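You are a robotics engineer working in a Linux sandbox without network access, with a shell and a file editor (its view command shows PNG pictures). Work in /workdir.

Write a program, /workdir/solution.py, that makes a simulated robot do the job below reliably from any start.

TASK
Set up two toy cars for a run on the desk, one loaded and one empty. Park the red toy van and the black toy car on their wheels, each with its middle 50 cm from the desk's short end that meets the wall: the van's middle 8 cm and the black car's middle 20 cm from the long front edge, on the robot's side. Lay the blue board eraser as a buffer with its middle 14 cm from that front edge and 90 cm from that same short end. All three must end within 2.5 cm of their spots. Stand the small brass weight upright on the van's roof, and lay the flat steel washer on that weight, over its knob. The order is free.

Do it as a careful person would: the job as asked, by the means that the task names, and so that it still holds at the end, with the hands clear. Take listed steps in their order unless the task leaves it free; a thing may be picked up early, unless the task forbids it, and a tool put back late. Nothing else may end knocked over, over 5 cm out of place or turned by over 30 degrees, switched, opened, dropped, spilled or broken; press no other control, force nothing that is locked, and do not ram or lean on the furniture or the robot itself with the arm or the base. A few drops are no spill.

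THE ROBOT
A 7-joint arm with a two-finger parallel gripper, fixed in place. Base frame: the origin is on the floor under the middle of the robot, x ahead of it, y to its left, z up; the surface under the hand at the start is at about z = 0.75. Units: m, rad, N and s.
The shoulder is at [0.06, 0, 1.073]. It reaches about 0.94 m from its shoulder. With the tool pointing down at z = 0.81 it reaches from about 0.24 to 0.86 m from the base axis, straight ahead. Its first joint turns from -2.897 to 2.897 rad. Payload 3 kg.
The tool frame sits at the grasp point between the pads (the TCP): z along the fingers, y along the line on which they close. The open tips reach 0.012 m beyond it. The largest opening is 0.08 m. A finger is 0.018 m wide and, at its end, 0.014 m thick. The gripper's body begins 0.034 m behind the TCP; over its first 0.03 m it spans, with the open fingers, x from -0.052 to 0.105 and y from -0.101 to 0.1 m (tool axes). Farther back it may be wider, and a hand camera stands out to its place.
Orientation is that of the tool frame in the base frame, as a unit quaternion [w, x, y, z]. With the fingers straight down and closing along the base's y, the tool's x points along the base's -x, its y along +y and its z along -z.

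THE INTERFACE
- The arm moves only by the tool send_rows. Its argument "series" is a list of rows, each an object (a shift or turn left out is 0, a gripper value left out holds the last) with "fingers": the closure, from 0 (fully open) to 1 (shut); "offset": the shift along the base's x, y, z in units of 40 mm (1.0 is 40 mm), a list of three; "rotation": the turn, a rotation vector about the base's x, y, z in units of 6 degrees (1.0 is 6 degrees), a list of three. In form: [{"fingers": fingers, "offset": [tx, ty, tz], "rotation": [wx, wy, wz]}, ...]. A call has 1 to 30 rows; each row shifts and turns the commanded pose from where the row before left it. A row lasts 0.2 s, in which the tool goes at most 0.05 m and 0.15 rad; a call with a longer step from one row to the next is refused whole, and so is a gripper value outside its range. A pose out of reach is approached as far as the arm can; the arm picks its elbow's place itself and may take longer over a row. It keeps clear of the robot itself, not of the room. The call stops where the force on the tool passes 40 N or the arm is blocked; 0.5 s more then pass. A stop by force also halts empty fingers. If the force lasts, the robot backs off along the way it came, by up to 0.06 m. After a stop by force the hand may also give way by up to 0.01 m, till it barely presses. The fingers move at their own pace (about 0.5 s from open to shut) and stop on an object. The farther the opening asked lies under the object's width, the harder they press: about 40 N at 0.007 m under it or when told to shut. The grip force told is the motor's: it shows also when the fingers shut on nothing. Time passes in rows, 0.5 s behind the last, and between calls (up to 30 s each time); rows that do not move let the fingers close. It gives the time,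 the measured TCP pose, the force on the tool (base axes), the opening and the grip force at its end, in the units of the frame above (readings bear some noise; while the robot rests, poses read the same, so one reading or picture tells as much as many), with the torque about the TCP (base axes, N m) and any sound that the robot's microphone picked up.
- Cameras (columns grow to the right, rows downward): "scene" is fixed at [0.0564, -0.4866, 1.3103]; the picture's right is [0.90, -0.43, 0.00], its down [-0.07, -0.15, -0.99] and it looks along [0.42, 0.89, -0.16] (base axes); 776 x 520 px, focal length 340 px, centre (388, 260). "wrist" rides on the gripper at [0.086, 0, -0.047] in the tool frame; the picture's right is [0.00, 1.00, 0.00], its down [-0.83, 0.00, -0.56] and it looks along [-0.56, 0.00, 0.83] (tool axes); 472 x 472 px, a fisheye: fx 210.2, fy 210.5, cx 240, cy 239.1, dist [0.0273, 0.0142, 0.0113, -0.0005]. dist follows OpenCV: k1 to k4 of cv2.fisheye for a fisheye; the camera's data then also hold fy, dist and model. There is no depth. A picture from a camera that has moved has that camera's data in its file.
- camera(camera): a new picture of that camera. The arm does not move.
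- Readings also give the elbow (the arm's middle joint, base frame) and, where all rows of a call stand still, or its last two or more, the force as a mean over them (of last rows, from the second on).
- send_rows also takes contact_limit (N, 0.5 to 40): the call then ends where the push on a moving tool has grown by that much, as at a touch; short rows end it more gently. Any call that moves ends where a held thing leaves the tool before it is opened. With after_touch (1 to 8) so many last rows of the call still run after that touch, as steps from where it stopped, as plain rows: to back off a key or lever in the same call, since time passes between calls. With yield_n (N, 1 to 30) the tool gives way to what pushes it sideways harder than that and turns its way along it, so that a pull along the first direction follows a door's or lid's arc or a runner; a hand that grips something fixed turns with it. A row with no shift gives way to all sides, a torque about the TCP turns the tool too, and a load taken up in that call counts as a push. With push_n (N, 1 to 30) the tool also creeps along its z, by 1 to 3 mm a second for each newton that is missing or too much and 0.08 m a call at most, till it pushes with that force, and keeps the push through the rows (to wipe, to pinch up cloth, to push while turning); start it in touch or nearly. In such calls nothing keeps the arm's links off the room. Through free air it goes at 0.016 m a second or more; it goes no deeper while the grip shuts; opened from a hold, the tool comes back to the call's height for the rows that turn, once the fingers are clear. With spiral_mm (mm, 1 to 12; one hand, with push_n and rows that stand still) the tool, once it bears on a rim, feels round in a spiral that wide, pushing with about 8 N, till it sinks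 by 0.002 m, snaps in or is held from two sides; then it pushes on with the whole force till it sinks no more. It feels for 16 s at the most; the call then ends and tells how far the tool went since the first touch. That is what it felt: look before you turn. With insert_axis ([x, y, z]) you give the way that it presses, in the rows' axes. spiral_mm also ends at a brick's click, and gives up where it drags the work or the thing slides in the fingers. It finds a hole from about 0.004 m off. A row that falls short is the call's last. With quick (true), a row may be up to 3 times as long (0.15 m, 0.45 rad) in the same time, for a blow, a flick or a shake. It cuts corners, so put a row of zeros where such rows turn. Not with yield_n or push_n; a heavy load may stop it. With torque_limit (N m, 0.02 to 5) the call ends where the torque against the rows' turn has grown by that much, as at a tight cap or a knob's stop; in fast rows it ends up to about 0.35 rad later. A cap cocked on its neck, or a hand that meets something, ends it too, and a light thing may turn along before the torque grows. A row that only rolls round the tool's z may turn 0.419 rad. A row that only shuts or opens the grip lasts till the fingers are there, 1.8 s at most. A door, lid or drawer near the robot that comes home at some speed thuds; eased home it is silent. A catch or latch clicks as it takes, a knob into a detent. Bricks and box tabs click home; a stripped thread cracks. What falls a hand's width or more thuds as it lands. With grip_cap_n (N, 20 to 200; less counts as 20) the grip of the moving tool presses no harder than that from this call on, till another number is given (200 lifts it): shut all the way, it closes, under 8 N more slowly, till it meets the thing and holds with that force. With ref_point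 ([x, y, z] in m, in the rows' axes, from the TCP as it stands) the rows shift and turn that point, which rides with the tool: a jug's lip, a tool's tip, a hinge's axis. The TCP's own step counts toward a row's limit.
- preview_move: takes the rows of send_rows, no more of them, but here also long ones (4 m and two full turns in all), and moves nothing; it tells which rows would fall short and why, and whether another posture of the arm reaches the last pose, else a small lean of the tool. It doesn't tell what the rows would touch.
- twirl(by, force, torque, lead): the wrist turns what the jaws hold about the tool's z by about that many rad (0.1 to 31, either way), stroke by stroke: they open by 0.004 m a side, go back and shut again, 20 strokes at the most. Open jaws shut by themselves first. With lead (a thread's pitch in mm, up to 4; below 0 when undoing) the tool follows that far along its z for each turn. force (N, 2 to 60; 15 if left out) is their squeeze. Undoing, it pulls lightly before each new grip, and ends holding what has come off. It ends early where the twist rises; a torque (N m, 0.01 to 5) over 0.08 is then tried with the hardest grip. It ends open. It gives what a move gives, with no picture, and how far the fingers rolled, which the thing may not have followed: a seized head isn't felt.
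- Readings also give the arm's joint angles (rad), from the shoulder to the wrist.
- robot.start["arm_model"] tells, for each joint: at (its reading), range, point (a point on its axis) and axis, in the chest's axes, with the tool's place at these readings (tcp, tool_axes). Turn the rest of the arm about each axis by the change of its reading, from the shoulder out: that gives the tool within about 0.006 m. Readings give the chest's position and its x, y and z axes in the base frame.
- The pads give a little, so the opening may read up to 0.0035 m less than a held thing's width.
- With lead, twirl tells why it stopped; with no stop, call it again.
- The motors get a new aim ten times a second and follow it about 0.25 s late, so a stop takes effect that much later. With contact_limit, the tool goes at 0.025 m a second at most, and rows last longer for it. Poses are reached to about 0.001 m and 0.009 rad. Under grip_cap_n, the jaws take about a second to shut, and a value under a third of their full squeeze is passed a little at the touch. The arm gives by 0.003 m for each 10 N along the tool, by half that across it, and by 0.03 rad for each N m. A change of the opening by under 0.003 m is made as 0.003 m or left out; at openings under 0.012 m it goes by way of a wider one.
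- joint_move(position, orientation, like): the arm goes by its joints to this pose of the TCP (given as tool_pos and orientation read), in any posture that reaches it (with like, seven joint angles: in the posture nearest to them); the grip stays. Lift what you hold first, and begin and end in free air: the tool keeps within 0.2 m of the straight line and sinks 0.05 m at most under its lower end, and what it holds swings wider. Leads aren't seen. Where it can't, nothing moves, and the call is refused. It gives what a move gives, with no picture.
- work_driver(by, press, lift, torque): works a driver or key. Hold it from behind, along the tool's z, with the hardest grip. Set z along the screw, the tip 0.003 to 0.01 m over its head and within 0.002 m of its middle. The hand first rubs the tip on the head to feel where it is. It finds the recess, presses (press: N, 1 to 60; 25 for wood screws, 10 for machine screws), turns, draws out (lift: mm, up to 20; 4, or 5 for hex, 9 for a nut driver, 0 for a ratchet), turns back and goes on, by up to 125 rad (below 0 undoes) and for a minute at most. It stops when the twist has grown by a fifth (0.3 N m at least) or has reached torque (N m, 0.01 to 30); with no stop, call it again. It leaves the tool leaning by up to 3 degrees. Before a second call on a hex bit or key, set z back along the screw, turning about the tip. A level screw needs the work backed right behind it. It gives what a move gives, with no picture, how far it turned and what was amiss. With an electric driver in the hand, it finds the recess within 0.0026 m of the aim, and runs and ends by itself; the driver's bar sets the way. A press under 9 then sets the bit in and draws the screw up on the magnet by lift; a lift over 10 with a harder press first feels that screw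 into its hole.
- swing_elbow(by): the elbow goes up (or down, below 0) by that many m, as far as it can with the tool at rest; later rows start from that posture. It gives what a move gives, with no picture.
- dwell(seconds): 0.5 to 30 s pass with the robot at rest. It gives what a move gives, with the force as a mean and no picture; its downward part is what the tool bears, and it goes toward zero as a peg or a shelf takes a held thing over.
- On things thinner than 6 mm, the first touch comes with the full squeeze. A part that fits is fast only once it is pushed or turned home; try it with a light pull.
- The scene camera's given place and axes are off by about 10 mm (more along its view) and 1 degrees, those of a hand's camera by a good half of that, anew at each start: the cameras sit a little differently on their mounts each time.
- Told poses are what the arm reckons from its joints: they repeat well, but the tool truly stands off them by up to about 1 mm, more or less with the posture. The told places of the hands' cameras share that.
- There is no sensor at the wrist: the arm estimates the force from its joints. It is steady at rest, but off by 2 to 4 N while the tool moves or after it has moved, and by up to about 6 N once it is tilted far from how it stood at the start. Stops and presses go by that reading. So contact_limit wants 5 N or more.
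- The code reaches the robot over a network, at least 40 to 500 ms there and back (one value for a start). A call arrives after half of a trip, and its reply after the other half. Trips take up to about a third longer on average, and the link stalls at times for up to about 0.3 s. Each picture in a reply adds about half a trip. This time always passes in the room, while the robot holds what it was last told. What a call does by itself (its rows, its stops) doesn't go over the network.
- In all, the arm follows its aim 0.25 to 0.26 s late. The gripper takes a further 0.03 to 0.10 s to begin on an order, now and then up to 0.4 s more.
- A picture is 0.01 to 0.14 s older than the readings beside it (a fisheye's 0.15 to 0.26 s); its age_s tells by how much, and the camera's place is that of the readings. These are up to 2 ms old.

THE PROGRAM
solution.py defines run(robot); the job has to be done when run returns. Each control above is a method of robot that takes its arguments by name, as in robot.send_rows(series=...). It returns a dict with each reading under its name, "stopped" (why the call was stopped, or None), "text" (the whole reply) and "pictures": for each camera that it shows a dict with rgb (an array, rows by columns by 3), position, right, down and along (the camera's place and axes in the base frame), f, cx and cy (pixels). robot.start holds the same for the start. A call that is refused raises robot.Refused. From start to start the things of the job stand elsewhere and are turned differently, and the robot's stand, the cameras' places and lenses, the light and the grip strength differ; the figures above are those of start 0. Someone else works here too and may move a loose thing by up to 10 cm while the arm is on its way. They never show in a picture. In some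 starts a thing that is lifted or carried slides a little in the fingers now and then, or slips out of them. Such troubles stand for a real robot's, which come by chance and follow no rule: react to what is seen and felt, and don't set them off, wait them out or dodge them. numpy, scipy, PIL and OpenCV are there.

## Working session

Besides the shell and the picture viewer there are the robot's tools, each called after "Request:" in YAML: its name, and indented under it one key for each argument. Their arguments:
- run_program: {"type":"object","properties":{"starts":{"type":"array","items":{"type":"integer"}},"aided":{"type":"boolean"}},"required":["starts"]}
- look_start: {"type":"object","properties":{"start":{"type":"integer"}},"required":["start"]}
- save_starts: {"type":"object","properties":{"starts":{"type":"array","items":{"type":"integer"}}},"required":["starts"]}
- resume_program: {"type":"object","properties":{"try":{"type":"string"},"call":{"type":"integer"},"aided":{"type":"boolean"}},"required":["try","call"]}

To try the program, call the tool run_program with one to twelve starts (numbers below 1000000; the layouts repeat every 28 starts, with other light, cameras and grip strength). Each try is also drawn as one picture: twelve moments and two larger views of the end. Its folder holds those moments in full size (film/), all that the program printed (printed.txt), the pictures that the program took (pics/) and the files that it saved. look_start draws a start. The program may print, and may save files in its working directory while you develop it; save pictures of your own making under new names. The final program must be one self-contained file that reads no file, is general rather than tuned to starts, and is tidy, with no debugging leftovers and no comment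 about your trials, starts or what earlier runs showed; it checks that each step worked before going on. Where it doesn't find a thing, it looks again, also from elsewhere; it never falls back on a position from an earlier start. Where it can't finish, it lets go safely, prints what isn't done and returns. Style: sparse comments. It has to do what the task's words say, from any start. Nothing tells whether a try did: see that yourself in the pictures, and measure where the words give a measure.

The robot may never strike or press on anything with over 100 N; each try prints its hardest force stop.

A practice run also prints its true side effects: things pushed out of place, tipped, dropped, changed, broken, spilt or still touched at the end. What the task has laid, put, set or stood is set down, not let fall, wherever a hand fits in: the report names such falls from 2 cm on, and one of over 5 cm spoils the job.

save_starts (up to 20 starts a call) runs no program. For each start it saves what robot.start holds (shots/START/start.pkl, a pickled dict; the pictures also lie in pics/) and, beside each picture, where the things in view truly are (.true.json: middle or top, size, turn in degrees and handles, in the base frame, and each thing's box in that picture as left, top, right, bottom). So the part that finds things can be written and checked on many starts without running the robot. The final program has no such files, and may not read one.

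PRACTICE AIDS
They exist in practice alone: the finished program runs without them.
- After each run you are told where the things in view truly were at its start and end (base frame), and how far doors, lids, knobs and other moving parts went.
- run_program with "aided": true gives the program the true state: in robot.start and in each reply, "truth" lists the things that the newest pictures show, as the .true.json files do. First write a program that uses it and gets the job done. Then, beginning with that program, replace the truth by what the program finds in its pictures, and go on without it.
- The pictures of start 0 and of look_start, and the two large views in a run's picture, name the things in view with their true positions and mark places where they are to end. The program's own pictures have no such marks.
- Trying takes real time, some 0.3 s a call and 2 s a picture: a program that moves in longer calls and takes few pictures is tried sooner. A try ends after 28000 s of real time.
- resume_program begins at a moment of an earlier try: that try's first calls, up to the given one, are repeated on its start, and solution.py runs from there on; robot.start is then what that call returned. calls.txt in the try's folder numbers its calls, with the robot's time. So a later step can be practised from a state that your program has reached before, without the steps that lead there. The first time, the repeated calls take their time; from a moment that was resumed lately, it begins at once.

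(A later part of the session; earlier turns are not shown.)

```bash
cd /workdir && cat src/g_job.py
```

```text
GOAL = {VAN: (0.50, 0.08, 0), CAR: (0.50, 0.20, 0), ERASER: (0.90, 0.14, 90)}
ORDER = (VAN, ERASER, CAR, WEIGHT, WASHER)
BEARERS = {WEIGHT: {VAN}, WASHER: {VAN, WEIGHT}}
SURE = {VAN: 0.22, CAR: 0.36, ERASER: 0.3, WEIGHT: 0.28, WASHER: 0.25}
CLEAR_FIT = 0.33
TIP_HEIGHT = {VAN: 0.0035, CAR: 0.003, ERASER: 0.013, WEIGHT: 0.002, WASHER: 0.0}
# Carried this high, a slipping thing drops clear of the fingers instead of jamming under them.
CLEARANCE = {VAN: 0.025, CAR: 0.022, ERASER: 0.019, WEIGHT: 0.0, WASHER: 0.0}
ROOF = -0.011  # from the van's middle to its roof's
SHOULDER = 0.0093  # height of the weight's body, under the knob
ON_END = -45.0  # the tilt that stands an overturned car on its far end
STRETCH = 0.008  # the arm's reserve beyond its easy reach
TRIES = 10
# Where the camera stands for the survey: u, v and yaw from the front edge's direction.
SURVEY = ((0.33, 0.20, 110), (0.47, 0.03, 90), (0.55, 0.30, 240), (0.70, 0.03, 90), (0.72, 0.20, 15), (0.92, 0.22, 90),
          (0.95, 0.03, 90), (1.12, 0.03, 70), (1.20, 0.15, 180), (1.00, 0.36, 225), (0.82, 0.38, 255))


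def camera_over(xy, z, yaw, tilt=0.0):
    """The tool pose that puts the camera at this place."""
    return np.r_[np.r_[xy, z] - attitude(yaw, tilt) @ LENS, yaw, tilt]


def tip_depth(tilt):
    return TIP * np.cos(np.radians(tilt)) + 0.009 * abs(np.sin(np.radians(tilt)))


def usable_yaw(yaw, xy):
    return wrap(yaw, bearing(xy) + 45)


def righting_grips(car):
    """From its roof, a car is turned end over end by its higher end; from its side, it is rolled by both ends."""
    length, width, _ = SIZE[car.name]
    if car.lean > 145:
        return [((50 - tilt) / 10 - sign * 5 * car.axes[2, 0], bearing(sign * car.axes[:, 0]), tilt, 0.018, width)
                for sign in (1, -1) for tilt in (50.0, 40.0)]
    return [(4 + tilt / 5, bearing(-car.axes[:, 2]), tilt, 0.0, length) for tilt in (-20.0, -10.0)]


def grip_options(thing, square, on_rim):
    """Ways to set the hand on a thing, as cost, yaw, tilt, slide along the hand's heading and width gripped."""
    length, width, height = SIZE[thing.name]
    if thing.name not in ROUND:
        width = height + 0.002 if 45 < thing.lean < 145 else width
        slides = np.array([0, -1, 1, -2, 2, -3, 3]) * (0.013 if thing.name == ERASER else 0.008)
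        ways = [(tilt / 30 + 60 * abs(slide) + 2 * (abs(slide) > 0.2 * length), thing.yaw + turn, tilt, slide, width)
                for turn in (0, 180) for tilt in (0.0, 20.0, 30.0, 40.0, 50.0) for slide in slides]
        if thing.lean > 45:
            ways = righting_grips(thing) + [(5 + cost, yaw, tilt, *rest) for cost, yaw, tilt, *rest in ways if tilt < 35]
        elif thing.name in CARS:
            ways += [(5 + tilt / 30, thing.yaw + turn, tilt, 0.0, length) for turn in (90, 270) for tilt in (0.0, 30.0)]
            # Far out, a car may have to be taken a little askew; only by its middle, or it rolls away.
            ways += [(7.9, thing.yaw + turn, 30.0, -0.002, width) for turn in (-20, 20, 160, 200)]
    elif thing.name == WEIGHT and thing.lean > 45:
        away = bearing(-thing.axes[:, 2])
        ways = [(0, away, -15.0, -0.001, width), (1.5, away, -8.0, -0.002, width)]
        ways += [(5, away + turn, 0.0, slide, width) for turn in (0, 90, 180, 270) for slide in (0, -0.005, 0.005)]
    else:
        yaws = square + np.arange(-180, 180, 15)
        if thing.lean > 15:
            yaws = bearing(thing.axes[:, 2]) + np.array([0, 180, -20, 160, 20, 200])
        stances = [(0.0, slide) for slide in (0, -0.003, 0.003, -0.006, 0.006)] + [(-8.0, 0.003), (-16.0, 0.003)]
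        ways = [(on_rim * 3 * abs(np.sin(np.radians(yaw - square))) + 400 * abs(slide) - tilt / 16, yaw, tilt, slide, width)
                for yaw in yaws for tilt, slide in stances]
    return [(cost + abs(wrap(yaw - square)) / 150, yaw, *rest) for cost, yaw, *rest in ways]


class Job:
    def __init__(self, robot):
        self.arm = Arm(robot)
        self.things = {}
        self.done = set()
        self.handled = None
        self.shaken = set()
        self.slides = [0.0]
        self.misses = []
        self.desk = self.room = None

    # Looking

    def overlook(self, xy, yaw):
        """A picture from cruising height, as nearly over `xy` as the arm reaches."""
        pose = camera_over(xy, CRUISE - LENS[2], usable_yaw(yaw, xy))
        pose[3] = np.clip(pose[3], bearing(pose) - 112, bearing(pose) + 202)
        while strain(pose[:3], *pose[3:]) > 0:
            pose[:2] += 0.01 * heading(bearing(pose)) * np.sign(0.55 - np.linalg.norm(pose[:2]))
        self.arm.cruise(pose)
        return self.arm.look()

    def find_desk(self):
        views = [self.arm.look(self.arm.robot.start["pictures"]["wrist"])]
        for turn in (0, 60, -60, 120):
            if turn:
                views.append(self.overlook(0.45 * heading(bearing(self.arm.place)), turn))
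            yaw, distance, strength = find_front_edge(views)
            if strength > 0.7:
                break
        if strength < 0.4:
            raise Mishap("the desk's front edge was not found")
        views = []
        for along in (-0.15, -0.32, -0.45, -0.56):
            views.append(self.overlook(along * heading(yaw) + (distance + 0.08) * heading(yaw + 90), yaw + 180))
            end, strength = find_end(views, yaw, distance)
            if strength > 0.45 and along - end < 0.36:
                self.desk = Desk(end * heading(yaw) + distance * heading(yaw + 90), yaw)
                return views
        raise Mishap("the desk's end at the wall was not found")

    def survey(self):
        return [self.overlook(self.desk.point(u, v), self.desk.yaw + yaw) for u, v, yaw in SURVEY]

    def learn_desk(self):
        views = self.find_desk() + self.survey()
        points = grid(self.desk.point(0.7, 0.2), 0.65, 0.22, 0.001, self.desk.yaw)
        calibrate(views, points, 0.001, self.desk.coords(points)[..., 1] > 0.045)
        for view in views:
            view.clear = view.find_clear()
        yaw, distance, _ = find_front_edge(views, find_front_edge(views))
        end = find_end(views, yaw, distance)[0]
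        # The rounded edges turn dark a little inside the outline.
        self.desk = Desk((end - 0.009) * heading(yaw) + (distance - 0.0015) * heading(yaw + 90), yaw)
        self.room = Room(self.desk, views)
        for name in ORDER:
            if self.note(self.search(name, views)):
                self.room.erase(self.things[name])

    def others(self, *names):
        return [thing for name, thing in self.things.items() if name not in names]

    def riders(self, name):
        van = self.things.get(VAN) if name == VAN else None
        return [thing.name for thing in self.others(name) if thing.aloft and is_over(van, thing.xy)]

    def beside(self, name):
        return self.others(name, *self.riders(name))

    def note(self, thing):
        """Remember a thing's pose, if there is one; what rides on it has gone along."""
        if thing:
            old = self.things.get(thing.name)
            if old and np.abs(thing.points() - old.points()).max() > 0.005:
                for name in self.riders(thing.name):
                    self.things[name] = Thing(name, thing.place + thing.axes @ ((self.things[name].place - old.place) @ old.axes))
                    self.done.discard(name)
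            self.things[thing.name] = thing
        return thing

    def search(self, name, views, near=None, reach=0.17):
        """The thing as the pictures show it, roughly, or None."""
        centre, size = (self.desk.point(0.75, 0.26), (0.75, 0.3)) if near is None else (near, (reach + 0.05,) * 2)
        points = grid(centre, *size, 0.002, self.desk.yaw)
        allowed = (self.desk.coords(points) > 0.005).all(-1)
        if near is not None:
            allowed &= np.linalg.norm(points - near, axis=-1) < reach
        leads = [spot(name, views, points, allowed)]
        van = self.things.get(VAN)
        if name in ROUND and van and (near is None or is_over(van, near, reach)):
            roof = grid(van.xy, 0.06, 0.06, 0.001, self.desk.yaw)
            leads += [spot(name, views, roof, np.linalg.norm(roof - van.xy, axis=-1) < 0.035, TOP + SIZE[VAN][2] + up)
                      for up in {0, SHOULDER * (name == WASHER)}]
        lead = best_of(leads)
        if lead.score > SURE[name]:
            return lead
        if name == VAN and name in self.shaken and near is not None and CAR in self.things:
            # A toppled van shows its dark underside.
            lead = spot(CAR, views, points, allowed & ~self.room.footprint(self.things[CAR], 0.012)[self.room.cells(points)])
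            if lead.score > SURE[CAR]:
                return standing(VAN, lead.xy, lead.yaw)
        return None

    def find(self, name):
        """Look near the thing's last place from two sides, then all over the desk."""
        self.done.discard(name)
        last = self.things.get(name)
        if last and self.note(self.search(name, [self.overlook(last.xy, self.desk.yaw + turn) for turn in (200, 70)], last.xy)):
            return
        found = self.search(name, self.survey())
        if not found and name == WASHER and WEIGHT in self.riders(VAN) and not (last and last.lean > 60):
            # Leaning on its edge against the weight, it shows only from close by.
            found = Thing(name, self.things[WEIGHT].place + [0, 0, 0.002], self.desk.yaw + 90, 70)
        if not self.note(found):
            self.things.pop(name, None)
            raise Mishap(f"the {name} was not found")
        if not last:
            self.room.erase(self.things[name])

    def glance(self, name):
        """On the way to a thing, see that nothing along its route has been shifted."""
        u = (self.desk.coords(self.things[name].xy)[0] + GOAL.get(name, GOAL[VAN])[0]) / 2
        xy = self.desk.point(u, 0.14)
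        view = self.overlook(xy, self.desk.yaw + 90)
        for thing in self.others(name, WASHER):
            shown = np.linalg.norm(thing.xy - xy) < 0.33 and view.shows(thing) > 0.999
            if shown and not thing.aloft:
                seen = self.search(thing.name, [view], thing.xy, 0.05)
                if not seen or not seen.is_near(thing):
                    self.find(thing.name)

    def travel(self, pose):
        """Take the empty hand to a pose: up as far as needed, across and down."""
        arm = self.arm
        way = np.linspace(arm.pose, pose, 25)
        way[:, 2] = z = max(arm.place[2], pose[2])
        points = np.array([p[:3] + hand_points(arm.opening) @ attitude(*p[3:]).T for p in way])
        z += max(0, self.room.lift(self.room.heights(self.others(), 0.012), points).max() + 0.01)
        if z > 0.9 or np.linalg.norm(pose[:2] - arm.place[:2]) > 0.2 or overreaches(way[0], way[-1]) or arm.wound:
            arm.cruise(np.r_[pose[:2], CRUISE, pose[3:]])
        else:
            if z > arm.place[2] + 0.002:
                arm.rise(z - arm.place[2], 0.02)
            arm.move(np.r_[pose[:2], z, pose[3:]], step=0.02)
        if abs(arm.place[2] - pose[2]) > 0.002:
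            arm.move(pose, step=0.02)

    def is_free(self, pose, heights):
        points = pose[:3] + hand_points(0.08) @ attitude(*pose[3:]).T
        return strain(pose[:3], *pose[3:]) == 0 and self.room.lift(heights, points) < 0

    def look_down(self, thing, yaw, tilt=0.0, aside=0.0, height=None):
        """A close picture from over the thing, with the hand turned as nearly to `yaw` as there is room for."""
        heights = self.room.heights(self.others(), 0.012)
        z = thing.place[2] + (height or (0.1 if thing.name in ROUND else 0.14))
        options = [(abs(turn) + abs(lean - tilt) + 2000 * up + 2000 * back, yaw + turn, lean, up, back)
                   for turn in range(-180, 180, 15) for lean in {0.0, tilt, 30.0, 45.0}
                   for up in (0, 0.03, 0.06, 0.12) for back in (0, 0.03, 0.06, 0.11)]
        for _, angle, lean, up, back in sorted(options):
            pose = camera_over(thing.xy - (back + aside) * heading(angle), z + up, usable_yaw(angle, thing.xy), lean)
            if self.is_free(pose, heights):
                self.travel(pose)
                return self.arm.look()
        raise Mishap(f"there is no way to look at the {thing.name}")

    def sight(self, guess, view):
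        van, views = self.things.get(VAN), [view]
        if guess.name in ROUND and is_over(van, guess.xy, 0.014):
            van = fit(van, views, (0, 1, 3))
            van = self.things[VAN] = van if van.score > CLEAR_FIT * view.shows(van) else self.check(VAN)
            if guess.name == WASHER:
                views += [self.look_down(guess, van.yaw + turn, aside=0.07) for turn in (10, 180)]
        thing = measure(guess, views, van)
        if thing.name in self.shaken:
            flanks = [self.look_down(thing, thing.yaw + turn, aside=0.115, height=0.075) for turn in (90, 270)]
            lying = posture(thing, views + flanks)
            if lying.lean > 45:
                return fit(lying, views, (0, 1, 3))
            if thing.score > CLEAR_FIT:
                self.shaken.discard(thing.name)
        if thing.name == WASHER and thing.aloft and thing.lean < 14 and shows_brass(views, thing, 0.004):
            self.things[WEIGHT] = standing(WEIGHT, thing.xy, 0, TOP + SIZE[VAN][2])
        return thing

    def examine(self, name):
        """The thing's pose from a close look; it is searched for where it has gone."""
        for _ in range(5):
            if name not in self.things:
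                self.find(name)
            guess = self.things[name]
            grasps = self.grasps(guess)
            view = self.look_down(guess, *(grasps[0][0][3:] if grasps else [self.desk.yaw + 90]))
            lead = self.search(name, [view], guess.xy, 0.06) or guess
            if not lead.is_near(guess):
                self.note(lead)
                continue
            thing = self.sight(lead, view)
            if thing.score > CLEAR_FIT:
                return self.note(thing)
            self.find(name)
        raise Mishap(f"the {name} could not be made out")

    # Handling

    def grasps(self, thing, ignore=None):
        """Ways to take the thing, the best first, each as (pose, opening, width gripped)."""
        name = thing.name
        if name == WASHER:
            tips = max(TOP, thing.place[2] - 0.003)
        elif name in CARS and thing.lean > 45:
            tips = TOP + 0.002
        else:
            tips = TIP_HEIGHT[name] + (thing.points()[:, 2].min() if thing.aloft else TOP)
        under = {WEIGHT: VAN, WASHER: WEIGHT}.get(name) if thing.aloft else None
        others = self.others(name, ignore, under)
        maps = [(price, self.room.heights(others, margin)) for price, margin in ((0, 0.012), (0.7, 0.008), (2, 0.004), (6, 0.0))]
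        found = []
        for cost, yaw, tilt, slide, width in grip_options(thing, self.desk.yaw + 90, self.is_on_rim(thing)):
            yaw = usable_yaw(yaw, thing.xy)
            place = np.r_[thing.xy + (slide + 0.009 * np.sin(np.radians(tilt))) * heading(yaw), tips + tip_depth(tilt)]
< truncated lines 289-327 >
...TOP + 0.001
        touched = arm.lower(pose - [0, 0, 0.004, 0, 0], 0.0005) if feel else arm.lower(pose, 0.004, 7)
        if touched and arm.place[2] > pose[2] + 0.002:
            raise Mishap("the fingers landed on something")
        if feel:
            arm.rise(0.0004)
        arm.grip(0)
        if not 0.65 * width < arm.opening < width + 0.002:
            raise Mishap(f"the fingers did not get the {name}")
        self.misses.pop()
        if name in CARS and thing.lean < 14:
            # Fingers that closed on after a slip would shoot the car away.
            arm.grip(arm.opening - 0.004)
        arm.load = arm.opening
        return Hold(thing, arm.pose, arm.opening)

    def roll_closer(self, car):
        """A car that is too far out to be gripped is rolled in, with the fingertips on its roof."""
        arm, name = self.arm, car.name
        way = heading(wrap(car.yaw, bearing(car.xy) + 180, 180))
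        poses = [np.r_[car.xy + ahead * way, TOP + SIZE[name][2] + tip_depth(45), bearing(car.xy) + 180, 45]
                 for ahead in (0.0, 0.01, 0.02)]
        pose = min(poses, key=lambda pose: max(strain(pose[:3], *pose[3:]), STRETCH / 2))
        body = np.vstack([car.points(), pose[:3] + hand_points(0) @ attitude(*pose[3:]).T])
        heights = self.room.heights(self.others(name), 0.004)
        runs = []
        for run in np.arange(0.01, 0.1, 0.01):
            if self.room.lift(heights, body + np.r_[run * way, 0]) > 0.002:
                break
            grasps = self.grasps(standing(name, car.xy + run * way, car.yaw))
            runs += [(strain(grasp[:3], *grasp[3:]), run) for grasp, *_ in grasps[:1]]
        if not runs or strain(pose[:3], *pose[3:]) > STRETCH:
            raise Mishap(f"there is no way to take the {name}")
        shift = min(runs)[1] * way
        self.travel(pose + [0, 0, 0.012, 0, 0])
        self.handled = name
        arm.grip(0)
        arm.settle(pose + [0, 0, 0.006, 0, 0], 0.002)
        if not arm.lower(pose - [0, 0, 0.01, 0, 0], 0.0007):
            raise Mishap(f"the fingers missed the {name}")
        arm.rise(-0.001)
        arm.move(arm.pose + np.r_[shift, 0, 0, 0], step=0.003)
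        self.note(standing(name, car.xy + shift, car.yaw))
        self.let_go()

    def route(self, hold, start, end):
        return self.room.route(self.beside(hold.name), hold.body(), start, end, hold.name in CARS)

    def carry(self, hold, end):
        arm = self.arm
        poses = self.route(hold, arm.pose, end)
        poses[:, 2] = np.maximum(poses[:, 2], hold.pose(end[:2], TOP + CLEARANCE[hold.name], arm.yaw, arm.tilt)[2])
        try:
            arm.move(poses[0], step=0.006)
            arm.move(*poses[1:], step=0.01)
        finally:
            self.note(hold.below(arm.pose))

    def set_down(self, hold, pose):
        """Lower what is held till it is felt to rest, and let go; a washer pressed on its rim would flip."""
        arm = self.arm
        floor = TOP + (0.001 if hold.name == WASHER else -0.003)
        arm.settle(np.r_[pose[:2], arm.place[2], pose[3:]], 0.001)
        arm.lower(np.r_[pose[:2], hold.pose(pose[:2], floor, *pose[3:])[2:]])
        if pose[4] == ON_END:
            self.tip_over(hold)
        self.release(hold, SIZE[hold.name][2] + 0.015)

    def tip_over(self, hold):
        """Let a car that stands on its far end pivot between the pads, down onto its wheels."""
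        arm = self.arm
        top, radius = arm.pose, arm.place[2] - TOP
        arc = [top + np.r_[-radius * sin * heading(top[3]), radius * (cos - 1), 0, -top[4] * (1 - cos) / 0.7]
               for cos, sin in map(heading, range(6, 73, 6))]
        arm.move(*arc, step=0.003)
        arm.lower(np.r_[arm.place[:2], TOP + TIP + 0.001, arm.pose[3:]])

    def release(self, hold, rise):
        """Ease the grip, then open clear of the thing's full width: a soft one springs back."""
        arm = self.arm
        arm.grip(arm.opening + 0.006)
        arm.grip(hold.width + 0.012)
        arm.rise(rise, 0.008)
        arm.grip(0.08)

    def let_go(self):
        """Set down whatever the fingers still hold, and take the hand up out of the way."""
        arm = self.arm
        arm.load = None
        arm.send([{}, {}])
        if arm.squeezes and arm.opening > 0.003:
            arm.lower(np.r_[arm.place[:2], TOP + tip_depth(arm.tilt), arm.pose[3:]], 0.0015)
            arm.grip(1.4 * arm.opening + 0.01)
        arm.follow([np.r_[arm.place[:2], max(arm.place[2], TOP + 0.075), arm.pose[3:]]], 0.01)
        arm.grip(0.08)

    # The steps of the job

    def at_goal(self, name):
        u, v, yaw = GOAL[name]
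        return standing(name, self.desk.point(u, v), self.desk.yaw + yaw)

    def is_placed(self, thing, within=0.012):
        if thing.name in GOAL:
            goal = self.at_goal(thing.name)
            return thing.lean < 14 and thing.distance(goal) < within and abs(wrap(thing.yaw - goal.yaw, period=180)) < 25
        van, weight = self.things.get(VAN), self.things.get(WEIGHT)
        if not van or not weight or thing.lean > 14:
            return False
        off = np.abs((thing.xy - van.xy) @ van.axes[:2, :2] - [ROOF, 0])
        if thing.name == WEIGHT:
            return all(off < [0.008, 0.0035])
        level = TOP + SIZE[VAN][2] + SHOULDER + 0.002
        return all(off < [0.012, 0.007]) and thing.distance(weight) < 0.004 and abs(thing.place[2] - level) < 0.003

    def check(self, name, within=0.012):
        """Look closely at a thing and note whether it is where it belongs."""
        self.done.discard(name)
        thing = self.examine(name)
        if self.is_placed(thing, within):
            self.done |= {name, WEIGHT} if name == WASHER else {name}
        return thing

    def destination(self, hold, start):
        """The tool pose that rests what was taken at `start` where it belongs."""
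        name, tilt = hold.name, start[4]
        if name in GOAL:
            goal = self.at_goal(name)
            turns = wrap(goal.yaw - hold.below(start).yaw) + 180 * np.arange(-2, 3)
            backward = (name == VAN) * 100 * np.array([0, 1, 0, 1, 0])
            costs = np.abs(turns) + backward + [1e5 * strain(goal.place, start[3] + turn, tilt) for turn in turns]
            return hold.pose(goal.xy, TOP, start[3] + turns[costs.argmin()], tilt)
        van, roof = self.things[VAN], TOP + SIZE[VAN][2]
        yaw = wrap(van.yaw + 90, self.desk.yaw + 90, 180)
        if name == WEIGHT:
            return hold.pose(van.xy + ROOF * heading(van.yaw), roof, yaw, tilt)
        return hold.pose(self.things[WEIGHT].xy, roof + SIZE[WEIGHT][2] + 0.003, yaw, tilt)

    def crowding(self, thing):
        """Another thing that leaves the fingers no room to take this one."""
        if self.grasps(thing):
            return None
        return next((other for other in self.beside(thing.name) if self.grasps(thing, other.name)), None)

    def in_the_way(self, thing):
        """Another thing on this one's goal or in the lane to it, and that lane as a row of things."""
        room, name = self.room, thing.name
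        start, _, width = self.best_grasp(thing)
        hold = Hold(thing, start, width)
        poses = self.route(hold, start, self.destination(hold, start))
        lane = [hold.below(pose) for pose in poses[::2]]
        for other in self.beside(name):
            if other.name not in self.done:
                on_goal = name in GOAL and (room.footprint(self.at_goal(name), 0.024) & room.footprint(other)).any()
                if on_goal or other.name != WASHER and self.is_flown_over(other, hold, start, poses):
                    return other, lane
        return None, lane

    def is_flown_over(self, other, hold, start, poses):
        area = self.room.footprint(other)
        high = [pose for pose in poses if pose[2] > start[2] + CARRY + 0.004]
        return any(area[self.room.cells(pose[:3] + hold.points @ attitude(*pose[3:]).T)].any() for pose in high)

    def spare_pose(self, hold, lane):
        """The tool pose for the nearest bare place off the lane; a toppled thing is turned toward upright in it."""
        room, arm, name = self.room, self.arm, hold.name
        tilt, yaws = arm.tilt, [self.desk.yaw + 90]
        if name in CARS and hold.lean > 145 and tilt > 35:
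            tilt, yaws = ON_END, self.desk.yaw + np.array([0, 180])
        elif name != WASHER and hold.lean > 45 and tilt < -3:
            tilt, yaws = 52.0, yaws if name in CARS else self.desk.yaw + np.array([0, 90, 135, 180])
        elif name in GOAL:
            # A car on its side can be rolled best with its roof toward the robot.
            axis, aim, step = (2, -90, 360) if 45 < hold.lean < 145 else (0, 0, 90 if name == ERASER else 180)
            yaws = arm.yaw + wrap(self.desk.yaw + aim - bearing(arm.axes @ hold.axes[:, axis])) + np.arange(-360, 361, step)
        taken = self.beside(name) + [self.at_goal(key) for key in GOAL] + list(lane)
        tight, roomy = (room.heights(taken, margin) for margin in (0.016, 0.032))
        places = grid(self.desk.point(0.75, 0.15), 0.47, 0.11, 0.01, self.desk.yaw).reshape(-1, 2)
        options = []
        for yaw in yaws:
            pose = hold.pose(np.zeros(2), TOP, yaw, tilt)
            tcp = pose[:3] + lifted(places, 0.0)
            points = tcp[:, None] + hold.body(0.008) @ attitude(yaw, tilt).T
            inside = self.desk.coords(points[:, :len(hold.points)])[..., 1].min(1)
            price = np.linalg.norm(places - arm.place[:2], axis=1) + abs(yaw - arm.yaw) / 2000
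            price += 0.06 * (room.lift(roomy, points) > 0) + 3 * np.maximum(0.07 - inside, 0) * (name != ERASER)
            price += 5 * np.maximum(0.6 - np.linalg.norm(places, axis=1), 0) * (abs(tilt - arm.tilt) > 5)
            far = strain(tcp, yaw, tilt, 0.025) + strain(tcp, yaw, arm.tilt) > 0
            price[(room.lift(tight, points) > 0) | (inside < RIM + 0.006) | far] = np.inf
            options.append((price.min(), np.r_[tcp[price.argmin()], yaw, tilt]))
        price, pose = min(options, key=lambda option: option[0])
        if price == np.inf:
            raise Mishap(f"there is no free place for the {name}")
        return pose

    def put_aside(self, hold, lane=()):
        pose = self.spare_pose(hold, lane)
        self.carry(hold, pose)
        if abs(pose[4] - self.arm.tilt) > 5:
            above = pose + [0, 0, CARRY, 0, 0]
            self.arm.move(np.r_[above[:4], self.arm.tilt], above, step=0.01)
        self.set_down(hold, pose)

    def thread(self, hold, pose):
        """Lower the washer round the knob; where it lands on the knob instead, try again, then a little to each side."""
        arm = self.arm
        for shift in [np.zeros(2)] * 2 + [0.0012 * heading(pose[3] + turn) for turn in (180, 0, 90, 270)]:
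            aim = pose + np.r_[shift, 0, 0, 0]
            arm.lower(aim, 0.002)
            arm.settle(aim, 0.0004)
            arm.lower(aim - [0, 0, 0.009, 0, 0], 0.0007)
            level = hold.is_level(arm.look(), self.slides[-1])
            if level and arm.place[2] < aim[2] - 0.007:
                return True
            arm.rise(aim[2] - arm.place[2], 0.002)
            if not level:
                break
        return False

    def crown_weight(self, hold, pose):
        """Lower the washer over the knob, unless it has slid in the fingers or the weight has gone."""
        arm = self.arm
        self.done.discard(WEIGHT)
        self.carry(hold, pose)
        view = arm.look()
        # A slide that reads the same after a fresh grip is the camera's error.
        self.slides.append(hold.slide(view))
        slid = np.abs(np.subtract(self.slides[:-1], self.slides[-1])).min() > 0.0014
        if slid or not shows_brass([view], self.things[WEIGHT], -0.001) or not self.thread(hold, pose):
            return self.put_aside(hold)
        self.things[WASHER] = standing(WASHER, self.things[WEIGHT].xy, 0, TOP + SIZE[VAN][2] + SHOULDER)
        self.release(hold, 0.018)

    def advance(self, name):
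        """One try at bringing a thing to where it belongs."""
        if name in self.things and not self.things[name].aloft:
            if name == WEIGHT:
                # The roof is small, and a nudge is enough to roll the van.
                self.check(VAN)
            self.glance(name)
        thing = self.check(name)
        if name in self.done:
            return
        if blocker := self.crowding(thing):
            return self.put_aside(self.pick(self.examine(blocker.name)))
        if name in CARS and thing.lean < 14 and not self.grasps(thing):
            return self.roll_closer(thing)
        if thing.lean > 14 or name == WASHER and (thing.place[2] > TOP + 0.003 or self.is_on_rim(thing)):
            return self.put_aside(self.pick(thing))
        if not BEARERS.get(name, set()) <= self.done:
            return
        blocker, lane = self.in_the_way(thing)
        if blocker:
            return self.put_aside(self.pick(self.examine(blocker.name)), lane)
        hold = self.pick(thing)
        pose = self.destination(hold, self.arm.pose)
        if name == WASHER:
            return self.crown_weight(hold, pose)
        self.carry(hold, pose)
        self.set_down(hold, pose)

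    def next_step(self, tries):
        """A washer up on the van hides the weight, so it goes first; else each thing waits for what bears it."""
        if WASHER in self.riders(VAN) and WASHER not in self.done and tries[WASHER] < TRIES:
            return WASHER
        return next((name for name in ORDER if name not in self.done and tries[name] < TRIES
                     and BEARERS.get(name, set()) <= self.done), None)

    def attempt(self, step, name, *args):
        try:
            step(name, *args)
        except (Mishap, self.arm.robot.Refused) as trouble:
            print(f"{name}: {trouble}")
            self.shaken |= {self.handled} & set(CARS)
            self.let_go()

    def work(self):
        tries = dict.fromkeys(ORDER, 0)
        while self.next_step(tries):
            while name := self.next_step(tries):
                tries[name] += 1
                self.attempt(self.advance, name)
                if self.handled:
                    self.attempt(self.check, self.handled)
                    self.handled = None
            for name in (ERASER, CAR, VAN, WASHER):
                if name in self.done:
                    self.done.discard(WEIGHT if name == WASHER else name)
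                    self.attempt(self.check, name, 0.018)


def run(robot):
    job = Job(robot)
    try:
        job.learn_desk()
        job.work()
    except Exception as trouble:
        print(f"Stopped: {trouble}")
    job.let_go()
    job.arm.follow([np.r_[job.arm.place[:2], CRUISE, job.arm.pose[3:]]], 0.025)
    left = [name for name in ORDER if name not in job.done]
    print("Not done: " + ", ".join(left) if left else "Done.")
```

```bash
cd /workdir && sed -n 283,330p src/g_job.py; ls runs/068_start80662 runs/068_start80662/pics | head -60; cat tmp/e3.py
```

```text
        others = self.others(name, ignore, under)
        maps = [(price, self.room.heights(others, margin)) for price, margin in ((0, 0.012), (0.7, 0.008), (2, 0.004), (6, 0.0))]
        found = []
        for cost, yaw, tilt, slide, width in grip_options(thing, self.desk.yaw + 90, self.is_on_rim(thing)):
            yaw = usable_yaw(yaw, thing.xy)
            place = np.r_[thing.xy + (slide + 0.009 * np.sin(np.radians(tilt))) * heading(yaw), tips + tip_depth(tilt)]
            stretch = strain(place, yaw, tilt)
            cost += 500 * stretch
            missed = sum(np.linalg.norm(place - old[:3]) < 0.03 and abs(yaw - old[3]) + abs(tilt - old[4]) < 8
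                         for old in self.misses)
            for tight, gap in ((0, 0.008), (0.6, 0.004)):
                opening = min(0.08, width + 2 * gap + 0.06 * abs(np.sin(np.radians(skew(thing, yaw)))))
                points = place + hand_points(opening) @ attitude(yaw, tilt).T
                price = next((price for price, heights in maps if self.room.lift(heights, points) < 0.002), None)
                if price is not None and cost < 12 and stretch < STRETCH:
                    found.append((cost + tight + price + missed, np.r_[place, yaw, tilt], opening, width))
        return [option[1:] for option in sorted(found, key=lambda option: option[0])]

    def is_on_rim(self, thing):
        return self.desk.coords(thing.xy)[1] < RIM + 0.006

    def is_still(self, thing, view):
        seen = fit(thing, [view], (0, 1))
        return seen.score > 0.15 and seen.distance(thing) < (0.012 if thing.name == WEIGHT or thing.lean > 45 else 0.007)

    def best_grasp(self, thing):
        grasps = self.grasps(thing)
        if not grasps:
            raise Mishap(f"there is no room to take the {thing.name}")
        return grasps[0]

    def pick(self, thing):
        arm, name = self.arm, thing.name
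        pose, opening, width = self.best_grasp(thing)
        height = thing.points()[:, 2].max() - (pose[2] - tip_depth(pose[4]))
        self.travel(pose + [0, 0, height + 0.016, 0, 0])
        if name != WASHER and not thing.aloft and not self.is_still(thing, arm.look()):
            raise Mishap(f"the {name} has moved")
        self.handled = name
        self.done.discard(name)
        self.misses.append(pose)
        arm.grip(opening)
        arm.settle(pose + [0, 0, height + 0.006, 0, 0])
        # A washer on the desk is so flat that the tips have to feel for the top.
        feel = pose[2] - tip_depth(pose[4]) < TOP + 0.001
        touched = arm.lower(pose - [0, 0, 0.004, 0, 0], 0.0005) if feel else arm.lower(pose, 0.004, 7)
        if touched and arm.place[2] > pose[2] + 0.002:
            raise Mishap("the fingers landed on something")
runs/068_start80662:
calls.txt
dev.pkl
film
film.png
out.txt
pics
printed.txt
solution.py

runs/068_start80662/pics:
305_wrist.json
305_wrist.png
309_wrist.json
309_wrist.png
313_wrist.json
313_wrist.png
316_wrist.json
316_wrist.png
319_wrist.json
319_wrist.png
322_wrist.json
322_wrist.png
326_wrist.json
326_wrist.png
329_wrist.json
329_wrist.png
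332_wrist.json
332_wrist.png
335_wrist.json
335_wrist.png
338_wrist.json
338_wrist.png
341_wrist.json
341_wrist.png
345_wrist.json
345_wrist.png
349_wrist.json
349_wrist.png
353_wrist.json
353_wrist.png
357_wrist.json
357_wrist.png
361_wrist.json
361_wrist.png
366_wrist.json
366_wrist.png
369_wrist.json
369_wrist.png
374_wrist.json
374_wrist.png
377_wrist.json
377_wrist.png
380_wrist.json
380_wrist.png
383_wrist.json
383_wrist.png
386_wrist.json
386_wrist.png
389_wrist.json
import sys; sys.path.insert(0,'.'); sys.path.insert(0,'tmp')
from dev import *
S=src(); ims=[]
P=cleanrun(S,'063_start80662')
print([e[0] for e in P])
X=np.array([.239,.440,0.783])
for e in P:
    if e[0]<int(sys.argv[1]) or e[0]>int(sys.argv[2]): continue
    c=proj(e[1],X); d=np.linalg.norm(e[1]['position']-X)
    if np.hypot(*(c-240))>215: continue
    im=crop(e[1]['rgb'],c,max(14,int(5.5/d)),300); cv2.putText(im,'%d d%.2f'%(e[0],d),(5,20),0,0.6,(255,255,255),2); ims.append(im)
sheet(ims[:20],5)
```

```bash
cd /workdir && cat src/f_arm.py; cat exp_14.py
```

```text
class Mishap(Exception):
    """A step went wrong; things have to be looked at anew."""


class Arm:
    """Every move starts from the measured pose. A pose is x, y, z, yaw and tilt."""

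    def __init__(self, robot):
        self.robot = robot
        self.mount = np.zeros(6)
        self.shifts = []
        self.load = None
        self.note(robot.start)

    def note(self, reading):
        self.reading, joints = reading, reading["joint angles"]
        self.place = np.array(reading["tool_pos"])
        self.axes = from_quaternion(reading["orientation"])
        self.opening, self.squeezes = reading["gripper_width"], reading["finger_force"] > 2
        self.yaw = wrap(bearing(self.axes[:, 1]) - 90, bearing(self.place) - np.degrees(joints[6]))
        self.tilt = float(np.degrees(np.arcsin(self.axes[2, 0])))
        self.pose = np.r_[self.place, self.yaw, self.tilt]
        self.wound = abs(joints[2]) > 1.4 or abs(joints[4]) > 1.8

    def send(self, rows, **limits):
        self.note(self.robot.send_rows(series=rows, **limits))
        stopped = self.reading["stopped"]
        if self.load and (self.opening < 0.8 * self.load or not self.squeezes or "left the tool" in (stopped or "")):
            self.load = None
            raise Mishap("it slipped from the fingers")
        return not stopped

    def follow(self, poses, step=0.035, **limits):
        """Go through the poses; False where the arm was stopped."""
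        path = [self.pose]
        for pose in poses:
            leg = pose - path[-1]
            count = max(1, int(np.ceil(max(np.linalg.norm(leg[:3]) / step, np.linalg.norm(leg[3:]) / 6.5))))
            path.extend(np.linspace(path[-1], pose, count + 1)[1:])
        path = np.array(path + [path[-1]])
        axes = Rotation.from_matrix([self.axes] + [attitude(*pose[3:]) for pose in path[1:]])
        turns = (axes[1:] * axes[:-1].inv()).as_rotvec(degrees=True)
        turns /= np.maximum(1, np.linalg.norm(turns, axis=1, keepdims=True) / 8.4)
        rows = [{"offset": (shift / 0.04).tolist(), "rotation": (turn / 6).tolist()}
                for shift, turn in zip(np.diff(path[:, :3], axis=0), turns)]
        return all(self.send(rows[k:k + 30], **limits) for k in range(0, len(rows), 30))

    def move(self, *poses, step=0.035, **limits):
        if not self.follow(poses, step, **limits):
            raise Mishap("the arm was stopped")

    def settle(self, pose, within=0.0006):
        for _ in range(5):
            off = np.abs(self.pose - pose)
            if np.hypot(*off[:2]) < within and off[2] < 0.002 and off[3] < 1.5:
                break
            self.move(pose, step=0.005)
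        if np.linalg.norm(self.place - pose[:3]) > 0.004:
            raise Mishap("the arm does not get there")

    def rise(self, by, step=0.01):
        self.move(self.pose + [0, 0, by, 0, 0], step=step)

    def cruise(self, pose):
        """Go up and over to a high pose, drawing in first where a turn would overreach."""
        self.move(np.r_[self.place[:2], max(CRUISE, self.place[2]), self.pose[3:]], step=0.022)
        if self.wound:
            self.unwind()
        if overreaches(self.pose, pose):
            self.move(*(np.r_[0.55 * heading(bearing(end)), pose[2], end[3], min(end[4], 30)] for end in (self.pose, pose)))
        self.move(pose)
        if abs(self.reading["joint angles"][2]) > 0.3:
            self.note(self.robot.swing_elbow(by=0.3))

    def unwind(self):
        """Bring shoulder and wrist back from their far sides, where the joints soon run out."""
        side = bearing(self.place)
        place = np.r_[0.5 * heading(side), CRUISE + 0.06]
        self.move(np.r_[place, self.yaw, 0.0])
        cos, sin = heading(side / 2).tolist()
        like = [float(np.radians(side)), -0.3, 0.0, 2.5, 0.0, 0.9, 0.0]
        self.note(self.robot.joint_move(position=place.tolist(), orientation=[0.0, -sin, cos, 0.0], like=like))

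    def lower(self, pose, step=0.001, force=5):
        """Go down with care; True where something was touched."""
        return not self.follow([pose], step, contact_limit=force)

    def grip(self, opening):
        self.load = None
        self.send([{"fingers": float(np.clip(1 - opening / 0.08, 0, 1))}, {}, {}], grip_cap_n=20)

    def look(self, picture=None):
        picture = picture or self.robot.camera(camera="wrist")["pictures"]["wrist"]
        self.shifts.append(self.place + self.axes @ LENS - picture["position"])
        return View(picture, self.reading, self.mount, np.median(self.shifts[:12], 0))


def skew(thing, yaw):
    """The angle by which a car on its wheels swivels as the fingers close on it."""
    return wrap(yaw - thing.yaw, period=90) * (thing.name in CARS and thing.lean < 14)


class Hold:
    """A thing in the fingers, given in tool axes; the pads centre and square it between them."""

    def __init__(self, thing, pose, opening):
        tool = attitude(*pose[3:])
        thing = Thing(thing.name, thing.place, thing.yaw + skew(thing, pose[3]), thing.pitch, thing.roll)
        self.name, self.lean, self.opening = thing.name, thing.lean, opening
        self.middle = (thing.place - pose[:3]) @ tool * [1, 0, 1]
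        self.axes = tool.T @ thing.axes
        self.points = self.middle + (thing.points() - thing.place) @ tool
        self.width = np.ptp(self.points[:, 1])

    def body(self, gap=0.0):
        return np.vstack([self.points, hand_points(self.opening + 2 * gap)])

    def pose(self, xy, floor, yaw, tilt):
        """The tool pose that rests the thing on this floor with its middle over `xy`."""
        tool = attitude(yaw, tilt)
        return np.r_[xy - (tool @ self.middle)[:2], floor - (self.points @ tool[2]).min(), yaw, tilt]

    def below(self, pose):
        """The thing as it would stand on the desk under a hand at this pose."""
        tool = attitude(*pose[3:])
        return standing(self.name, pose[:2] + (tool @ self.middle)[:2], bearing(tool @ self.axes[:, 0]))

    def face(self, view, slide=0.0):
        """A held washer's top face; only that shows, as its sides mirror the desk."""
        place = view.tcp + view.tool @ (self.middle + [slide, 0, 0]) + [0, 0, SIZE[self.name][2] / 2]
        return Thing(self.name, place, bearing(view.tool[:, 0]))

    def slide(self, view):
        """How far a washer has slid along the pads."""
        face = self.face(view)
        return (fit(face, [view], (0, 1)).place - face.place) @ view.tool[:, 0]

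    def is_level(self, view, slide):
        """A washer that has swivelled between the pads no longer shows both sides of its ring in their places."""
        face, across = self.face(view, slide), np.linspace(-0.005, 0.005, 5)
        return all(mean_over(WASHER, [view], face, [side], across, 0) > 0.3 for side in (-0.0085, 0.0085))


_OFFS = [(0.003, 0), (-0.003, 0), (0.002, 0), (-0.002, 0), (0, 0.0025)]
_lv = Hold.is_level
def _lv2(self, view, slide):
    r = _lv(self, view, slide); T = _spy.T['washer']; G = _spy.T['twenty gram weight']
    print('  ## level', r, np.round([mean_over(WASHER, [view], self.face(view, slide), [s], np.linspace(-0.005, 0.005, 5), 0) for s in (-0.0085, 0.0085)], 2),
          'true tilt', T['tilt'], 'z %.1f' % ((view.tcp[2] - TOP) * 1000), 'wt-washer', np.round((np.array(G['centre']) - T['centre']) @ view.tool * 1000, 1), 'wt tilt', G['tilt'])
    return r
Hold.is_level = _lv2
_cw = Job.crown_weight
def _cw2(self, hold, pose):
    if _OFFS:
        a, b = _OFFS.pop(0); print('  ## STAGE', a, b)
        pose = pose + np.r_[a * heading(pose[3]) + b * heading(pose[3] + 90), 0, 0, 0]
    return _cw(self, hold, pose)
Job.crown_weight = _cw2
TRIES = 20
_work = Job.work
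def _work2(self):
    _work(self)
    while _OFFS and WASHER in self.done:
        print('  ## placed', _spy.T['washer']['centre'], _spy.T['washer']['tilt'], _spy.T['twenty gram weight']['centre'])
        self.attempt(lambda n: self.put_aside(self.pick(self.examine(n))), WASHER)
        self.done -= {WASHER, WEIGHT}; self.handled = None
        _work(self)
Job.work = _work2
```

```bash
cd /workdir && cat src/d_fit.py; diff tmp/src_063/d_fit.py src/d_fit.py; diff tmp/src_063/g_job.py src/g_job.py
```

```text
def disc(radius, z):
    return lifted(radius * heading(np.arange(0, 360, 12)).T, z)


def slab(length, width, radius, z, shift=0.0):
    core = np.array([length / 2 - radius, width / 2 - radius])
    rim = heading(np.arange(0.1, 360, 14.99)).T
    sides = corners(np.linspace(-core[0], core[0], 9), [-width / 2, width / 2], [0])[:, :2]
    ends = corners([-length / 2, length / 2], np.linspace(-core[1], core[1], 5), [0])[:, :2]
    return lifted(np.vstack([np.sign(rim) * core + radius * rim, sides, ends]) + [shift, 0], z)


# Convex parts about each thing's middle; -1 marks a hole.
SHAPE = {
    VAN: [(1, np.vstack([slab(0.073, 0.0255, 0.007, -0.009), slab(0.0755, 0.029, 0.007, -0.0037),
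                         slab(0.036, 0.018, 0.003, 0.0115, -0.0135)]))],
    CAR: [(1, np.vstack([slab(0.074, 0.0273, 0.006, -0.007), slab(0.071, 0.0273, 0.006, 0.004),
                         slab(0.020, 0.020, 0.003, 0.0095)]))],
    ERASER: [(1, np.vstack([slab(0.109, 0.044, 0.002, -0.014), slab(0.109, 0.043, 0.006, 0.010)]))],
    WEIGHT: [(1, np.vstack([disc(0.0076, -0.0083), disc(0.0076, 0.002), disc(0.003, 0.0035)])),
             (1, np.vstack([disc(0.0035, 0.005), disc(0.0052, 0.0067), disc(0.0035, 0.0084)]))],
    WASHER: [(1, np.vstack([disc(0.0119, -0.00125), disc(0.0119, 0.00125)])), (-1, disc(0.0062, 0.0006))],
}


class Thing:
    """A thing's pose: its middle, then yaw, pitch and roll in degrees."""

    def __init__(self, name, place, yaw=0.0, pitch=0.0, roll=0.0, score=0.0):
        self.name, self.score = name, score
        self.place = np.array(place, float)
        self.yaw, self.pitch, self.roll = yaw, pitch, roll
        self.axes = Rotation.from_euler("ZYX", [yaw, pitch, roll], degrees=True).as_matrix()
        self.xy = self.place[:2]
        self.lean = float(np.degrees(np.arccos(np.clip(self.axes[2, 2], -1, 1))))
        self.aloft = bool(self.place[2] > TOP + 0.02)

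    def parts(self):
        return [(sign, self.place + points @ self.axes.T) for sign, points in SHAPE[self.name]]

    def points(self):
        return np.vstack([points for _, points in self.parts()])

    def distance(self, other):
        return np.linalg.norm(self.xy - other.xy)

    def is_near(self, other):
        """The same place, as far as a search by colour can tell; glare or a load may hide one end."""
        across = abs((self.xy - other.xy) @ heading(other.yaw + 90))
        return across < 0.015 and self.distance(other) < max(0.015, SIZE[self.name][0] / 3)


def standing(name, xy, yaw=0.0, floor=TOP):
    return Thing(name, [*xy, floor + SIZE[name][2] / 2], yaw)


def toppled(name, xy, *angles):
    return Thing(name, [*xy, TOP - Thing(name, np.zeros(3), *angles).points()[:, 2].min()], *angles)


def best_of(things):
    return max(things, key=lambda thing: thing.score)


def silhouette(view, name):
    """High on the thing and low on what lies around it."""
    if name == WEIGHT:
        return likeness(view, name)
    if name == WASHER:
        return ramp(-view.red - view.yellow, -0.15, 0.5)
    return np.maximum(ramp(0.5 * np.abs(view.red) - view.yellow, 0.05, 0.4), ramp(view.light, -0.5, -1.0))


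def outline(view, points):
    """Evenly spaced pixels on a convex part's outline, their outward directions and the outline's length."""
    hull = cv2.convexHull(view.project(points))[:, 0]
    hull = np.vstack([hull, hull[:1]])
    run = np.r_[0, np.cumsum(np.linalg.norm(np.diff(hull, axis=0), axis=1))]
    marks = np.linspace(0, run[-1], 64, endpoint=False)
    line = np.stack([np.interp(marks, run, hull[:, k]) for k in (0, 1)], 1)
    tangent = np.roll(line, -1, 0) - np.roll(line, 1, 0)
    return line, tangent[:, ::-1] * [1, -1] / np.maximum(np.linalg.norm(tangent, axis=1), 1e-6)[:, None], run[-1]


def outline_contrast(view, image, thing, swell=0.0):
    """How sharply the picture changes across the thing's outline."""
    parts = [(sign, *outline(view, points)) for sign, points in thing.parts()]
    total = weight = 0
    for sign, line, outward, length in parts:
        shown = np.full(len(line), length)
        for _, other, normals, _ in parts:
            if other is not line and sign > 0:
                shown *= ramp((line @ normals.T - (other * normals).sum(1)).max(1), -1.0, 1.0)
        px = line + (np.array([-4, -2, -1, 1, 2, 4]) + sign * swell)[:, None, None] * outward
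        values = ndimage.map_coordinates(image, [px[..., 1], px[..., 0]], order=1, cval=np.nan)
        total += sign * shown @ np.nan_to_num(np.array([1, 2, 3, -3, -2, -1]) / 6 @ values)
        weight += shown.sum()
    return total / weight


def fit(guess, views, free):
    """Move the guess till its outline lies on the pictures' edges; `free` picks from x, y, z, yaw, pitch, roll."""
    images = [np.where(v.clear > 0, silhouette(v, guess.name), np.nan) for v in views]
    start = np.r_[guess.place, guess.yaw, guess.pitch, guess.roll]
    units = np.diag([0.001, 0.001, 0.001, 3.0, 4.0, 4.0])[list(free)]

    def posed(x, score=0.0):
        state = start + x[:-1] @ units
        return Thing(guess.name, state[:3], *state[3:], score)

    def cost(x):
        thing = posed(x)
        return 0.01 * x[-1] ** 2 - np.mean([outline_contrast(v, image, thing, x[-1]) for v, image in zip(views, images)])

    seeds = [np.r_[a, b, np.zeros(len(free) - 1)] for a in range(-6, 7, 2) for b in range(-6, 7, 2)]
    x = min(seeds, key=cost)
    for size in (1.5, 0.7):
        simplex = np.vstack([x, x + size * np.eye(len(x))])
        best = minimize(cost, x, method="Nelder-Mead", options=dict(initial_simplex=simplex, xatol=0.03, fatol=1e-4))
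        x = best.x
    return posed(x, -best.fun)


def mean_over(name, views, thing, xs, ys, z):
    """How well a patch, given in the thing's own axes, has the colour of `name`."""
    points = thing.place + corners(xs, ys, [z])[None] @ thing.axes.T
    return float(np.mean([v.sample(likeness(v, name), points) for v in views]))


def shows_brass(views, thing, z):
    return mean_over(WEIGHT, views, thing, [-0.002, 0.002], [-0.002, 0.002], z) > 0.5


def facing(van, views):
    """The same van with its yaw toward its bonnet: the windscreen is neither red nor brass."""
    ahead, behind = (sum(mean_over(name, views, van, s * np.linspace(0.005, 0.013, 5), [-0.005, 0, 0.005], 0.009)
                         for name in (VAN, WEIGHT)) for s in (1, -1))
    return van if ahead < behind else fit(standing(VAN, van.xy, van.yaw + 180), views, (0, 1, 3))


def posture(car, views):
    """The same car on its wheels, a side or its roof, as its outline from both flanks has it."""
    rests = [(0, 114), (0, -114), (12 * (car.name == CAR), 180)]
    guesses = [car] + [toppled(car.name, car.xy, car.yaw + turn, *rest) for turn in (0, 180) for rest in rests]
    return best_of(fit(guess, views, (0, 1, 3)) for guess in guesses)


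def is_over(block, xy, margin=0.0):
    return bool(block) and all(np.abs((xy - block.xy) @ block.axes[:2, :2]) < np.array(SIZE[block.name][:2]) / 2 + margin)


def measure(guess, views, van):
    """The pose that best explains close pictures of a thing near the guess."""
    name, xy = guess.name, guess.xy
    if name == WASHER and guess.lean > 60 and len(views) > 1:
        poses = [fit(Thing(name, guess.place + lifted(0.005 * heading(turn), 0), turn, 70), views, (0, 1, 3, 4))
                 for turn in guess.yaw + np.arange(0, 360, 45)]
        for pose in poses:
            pose.score *= 1.8  # its face mirrors the desk, which dulls the outline
    elif name == WASHER:
        poses = [fit(standing(name, xy), views[:1], (0, 1))]
        if len(views) > 1:
            leans = ((0, 0), (25, 0), (-25, 0), (0, 25), (0, -25))
            free = best_of(fit(Thing(name, [*xy, TOP + z], 0, *lean), views, (0, 1, 2, 4, 5))
                           for z in (0.005, 0.022, 0.036) for lean in leans)
            poses = [free] if free.place[2] > TOP + 0.004 else poses
    elif name == WEIGHT:
        floor = TOP + SIZE[VAN][2] * is_over(van, xy)
        upright = fit(standing(name, xy, 0, floor), views, (0, 1))
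        lying = best_of(fit(Thing(name, [*xy, floor + 0.008], turn, 90), views, (0, 1, 3)) for turn in range(0, 360, 45))
        # A circle suits a lying weight fairly well, too.
        poses = [lying if lying.score > 0.8 * upright.score else upright]
    else:
        poses = [fit(standing(name, xy + shift * heading(guess.yaw), guess.yaw + turn), views, (0, 1, 3))
                 for shift in np.linspace(-0.25, 0.25, 5) * SIZE[name][0] for turn in (-6, 0, 6)]
    return facing(best_of(poses), views) if name == VAN else best_of(poses)
155c155,160
<     if name == WASHER:
---
>     if name == WASHER and guess.lean > 60 and len(views) > 1:
>         poses = [fit(Thing(name, guess.place + lifted(0.005 * heading(turn), 0), turn, 70), views, (0, 1, 3, 4))
>                  for turn in guess.yaw + np.arange(0, 360, 45)]
>         for pose in poses:
>             pose.score *= 1.8  # its face mirrors the desk, which dulls the outline
>     elif name == WASHER:
178c178,182
<         if not self.note(self.search(name, self.survey())):
---
>         found = self.search(name, self.survey())
>         if not found and name == WASHER and WEIGHT in self.riders(VAN) and not (last and last.lean > 60):
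>             # Leaning on its edge against the weight, it shows only from close by.
>             found = Thing(name, self.things[WEIGHT].place + [0, 0, 0.002], self.desk.yaw + 90, 70)
>         if not self.note(found):
459,460c463
<         # The roof falls toward the rear, and the knob leans with it.
<         return hold.pose(self.things[WEIGHT].xy - 0.0004 * heading(van.yaw), roof + SIZE[WEIGHT][2] + 0.003, yaw, tilt)
---
>         return hold.pose(self.things[WEIGHT].xy, roof + SIZE[WEIGHT][2] + 0.003, yaw, tilt)
527,528c530,531
<     def thread(self, pose):
<         """Lower the washer round the knob; where it lands on the knob instead, try a little to each side."""
---
>     def thread(self, hold, pose):
>         """Lower the washer round the knob; where it lands on the knob instead, try again, then a little to each side."""
530c533
<         for shift in [np.zeros(2)] + [0.0012 * heading(pose[3] + turn) for turn in (0, 180, 90, 270)]:
---
>         for shift in [np.zeros(2)] * 2 + [0.0012 * heading(pose[3] + turn) for turn in (180, 0, 90, 270)]:
535c538,539
<             if arm.place[2] < aim[2] - 0.007:
---
>             level = hold.is_level(arm.look(), self.slides[-1])
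>             if level and arm.place[2] < aim[2] - 0.007:
537a542,543
>             if not level:
>                 break
549c555
<         if slid or not shows_brass([view], self.things[WEIGHT], -0.001) or not self.thread(pose):
---
>         if slid or not shows_brass([view], self.things[WEIGHT], -0.001) or not self.thread(hold, pose):
```

```bash
cd /workdir && sed -n 368,384p runs/068_start80662/calls.txt | cut -c1-260; python3 - <<'E'
import sys; sys.path.insert(0,'.')
from PIL import Image
import numpy as np
ims=[Image.open(f'runs/068_start80662/pics/{k}_wrist.png').convert('RGB') for k in (369,374,377,380,383,386)]
W=Image.new('RGB',(472*3,472*2))
for i,im in enumerate(ims): W.paste(im,(472*(i%3),472*(i//3)))
W.save('tmp/w.png')
E
```

```text
368 706.0 s send_rows
369 706.0 s camera
370 709.6 s send_rows
371 709.6 s camera
372 715.9 s send_rows
373 715.9 s camera
374 721.9 s send_rows
375 722.9 s send_rows
376 725.5 s send_rows
377 726.8 s send_rows
378 728.6 s send_rows
379 730.2 s send_rows
380 731.1 s send_rows
381 732.7 s send_rows
382 734.3 s send_rows
383 735.3 s send_rows
384 737.1 s send_rows
```

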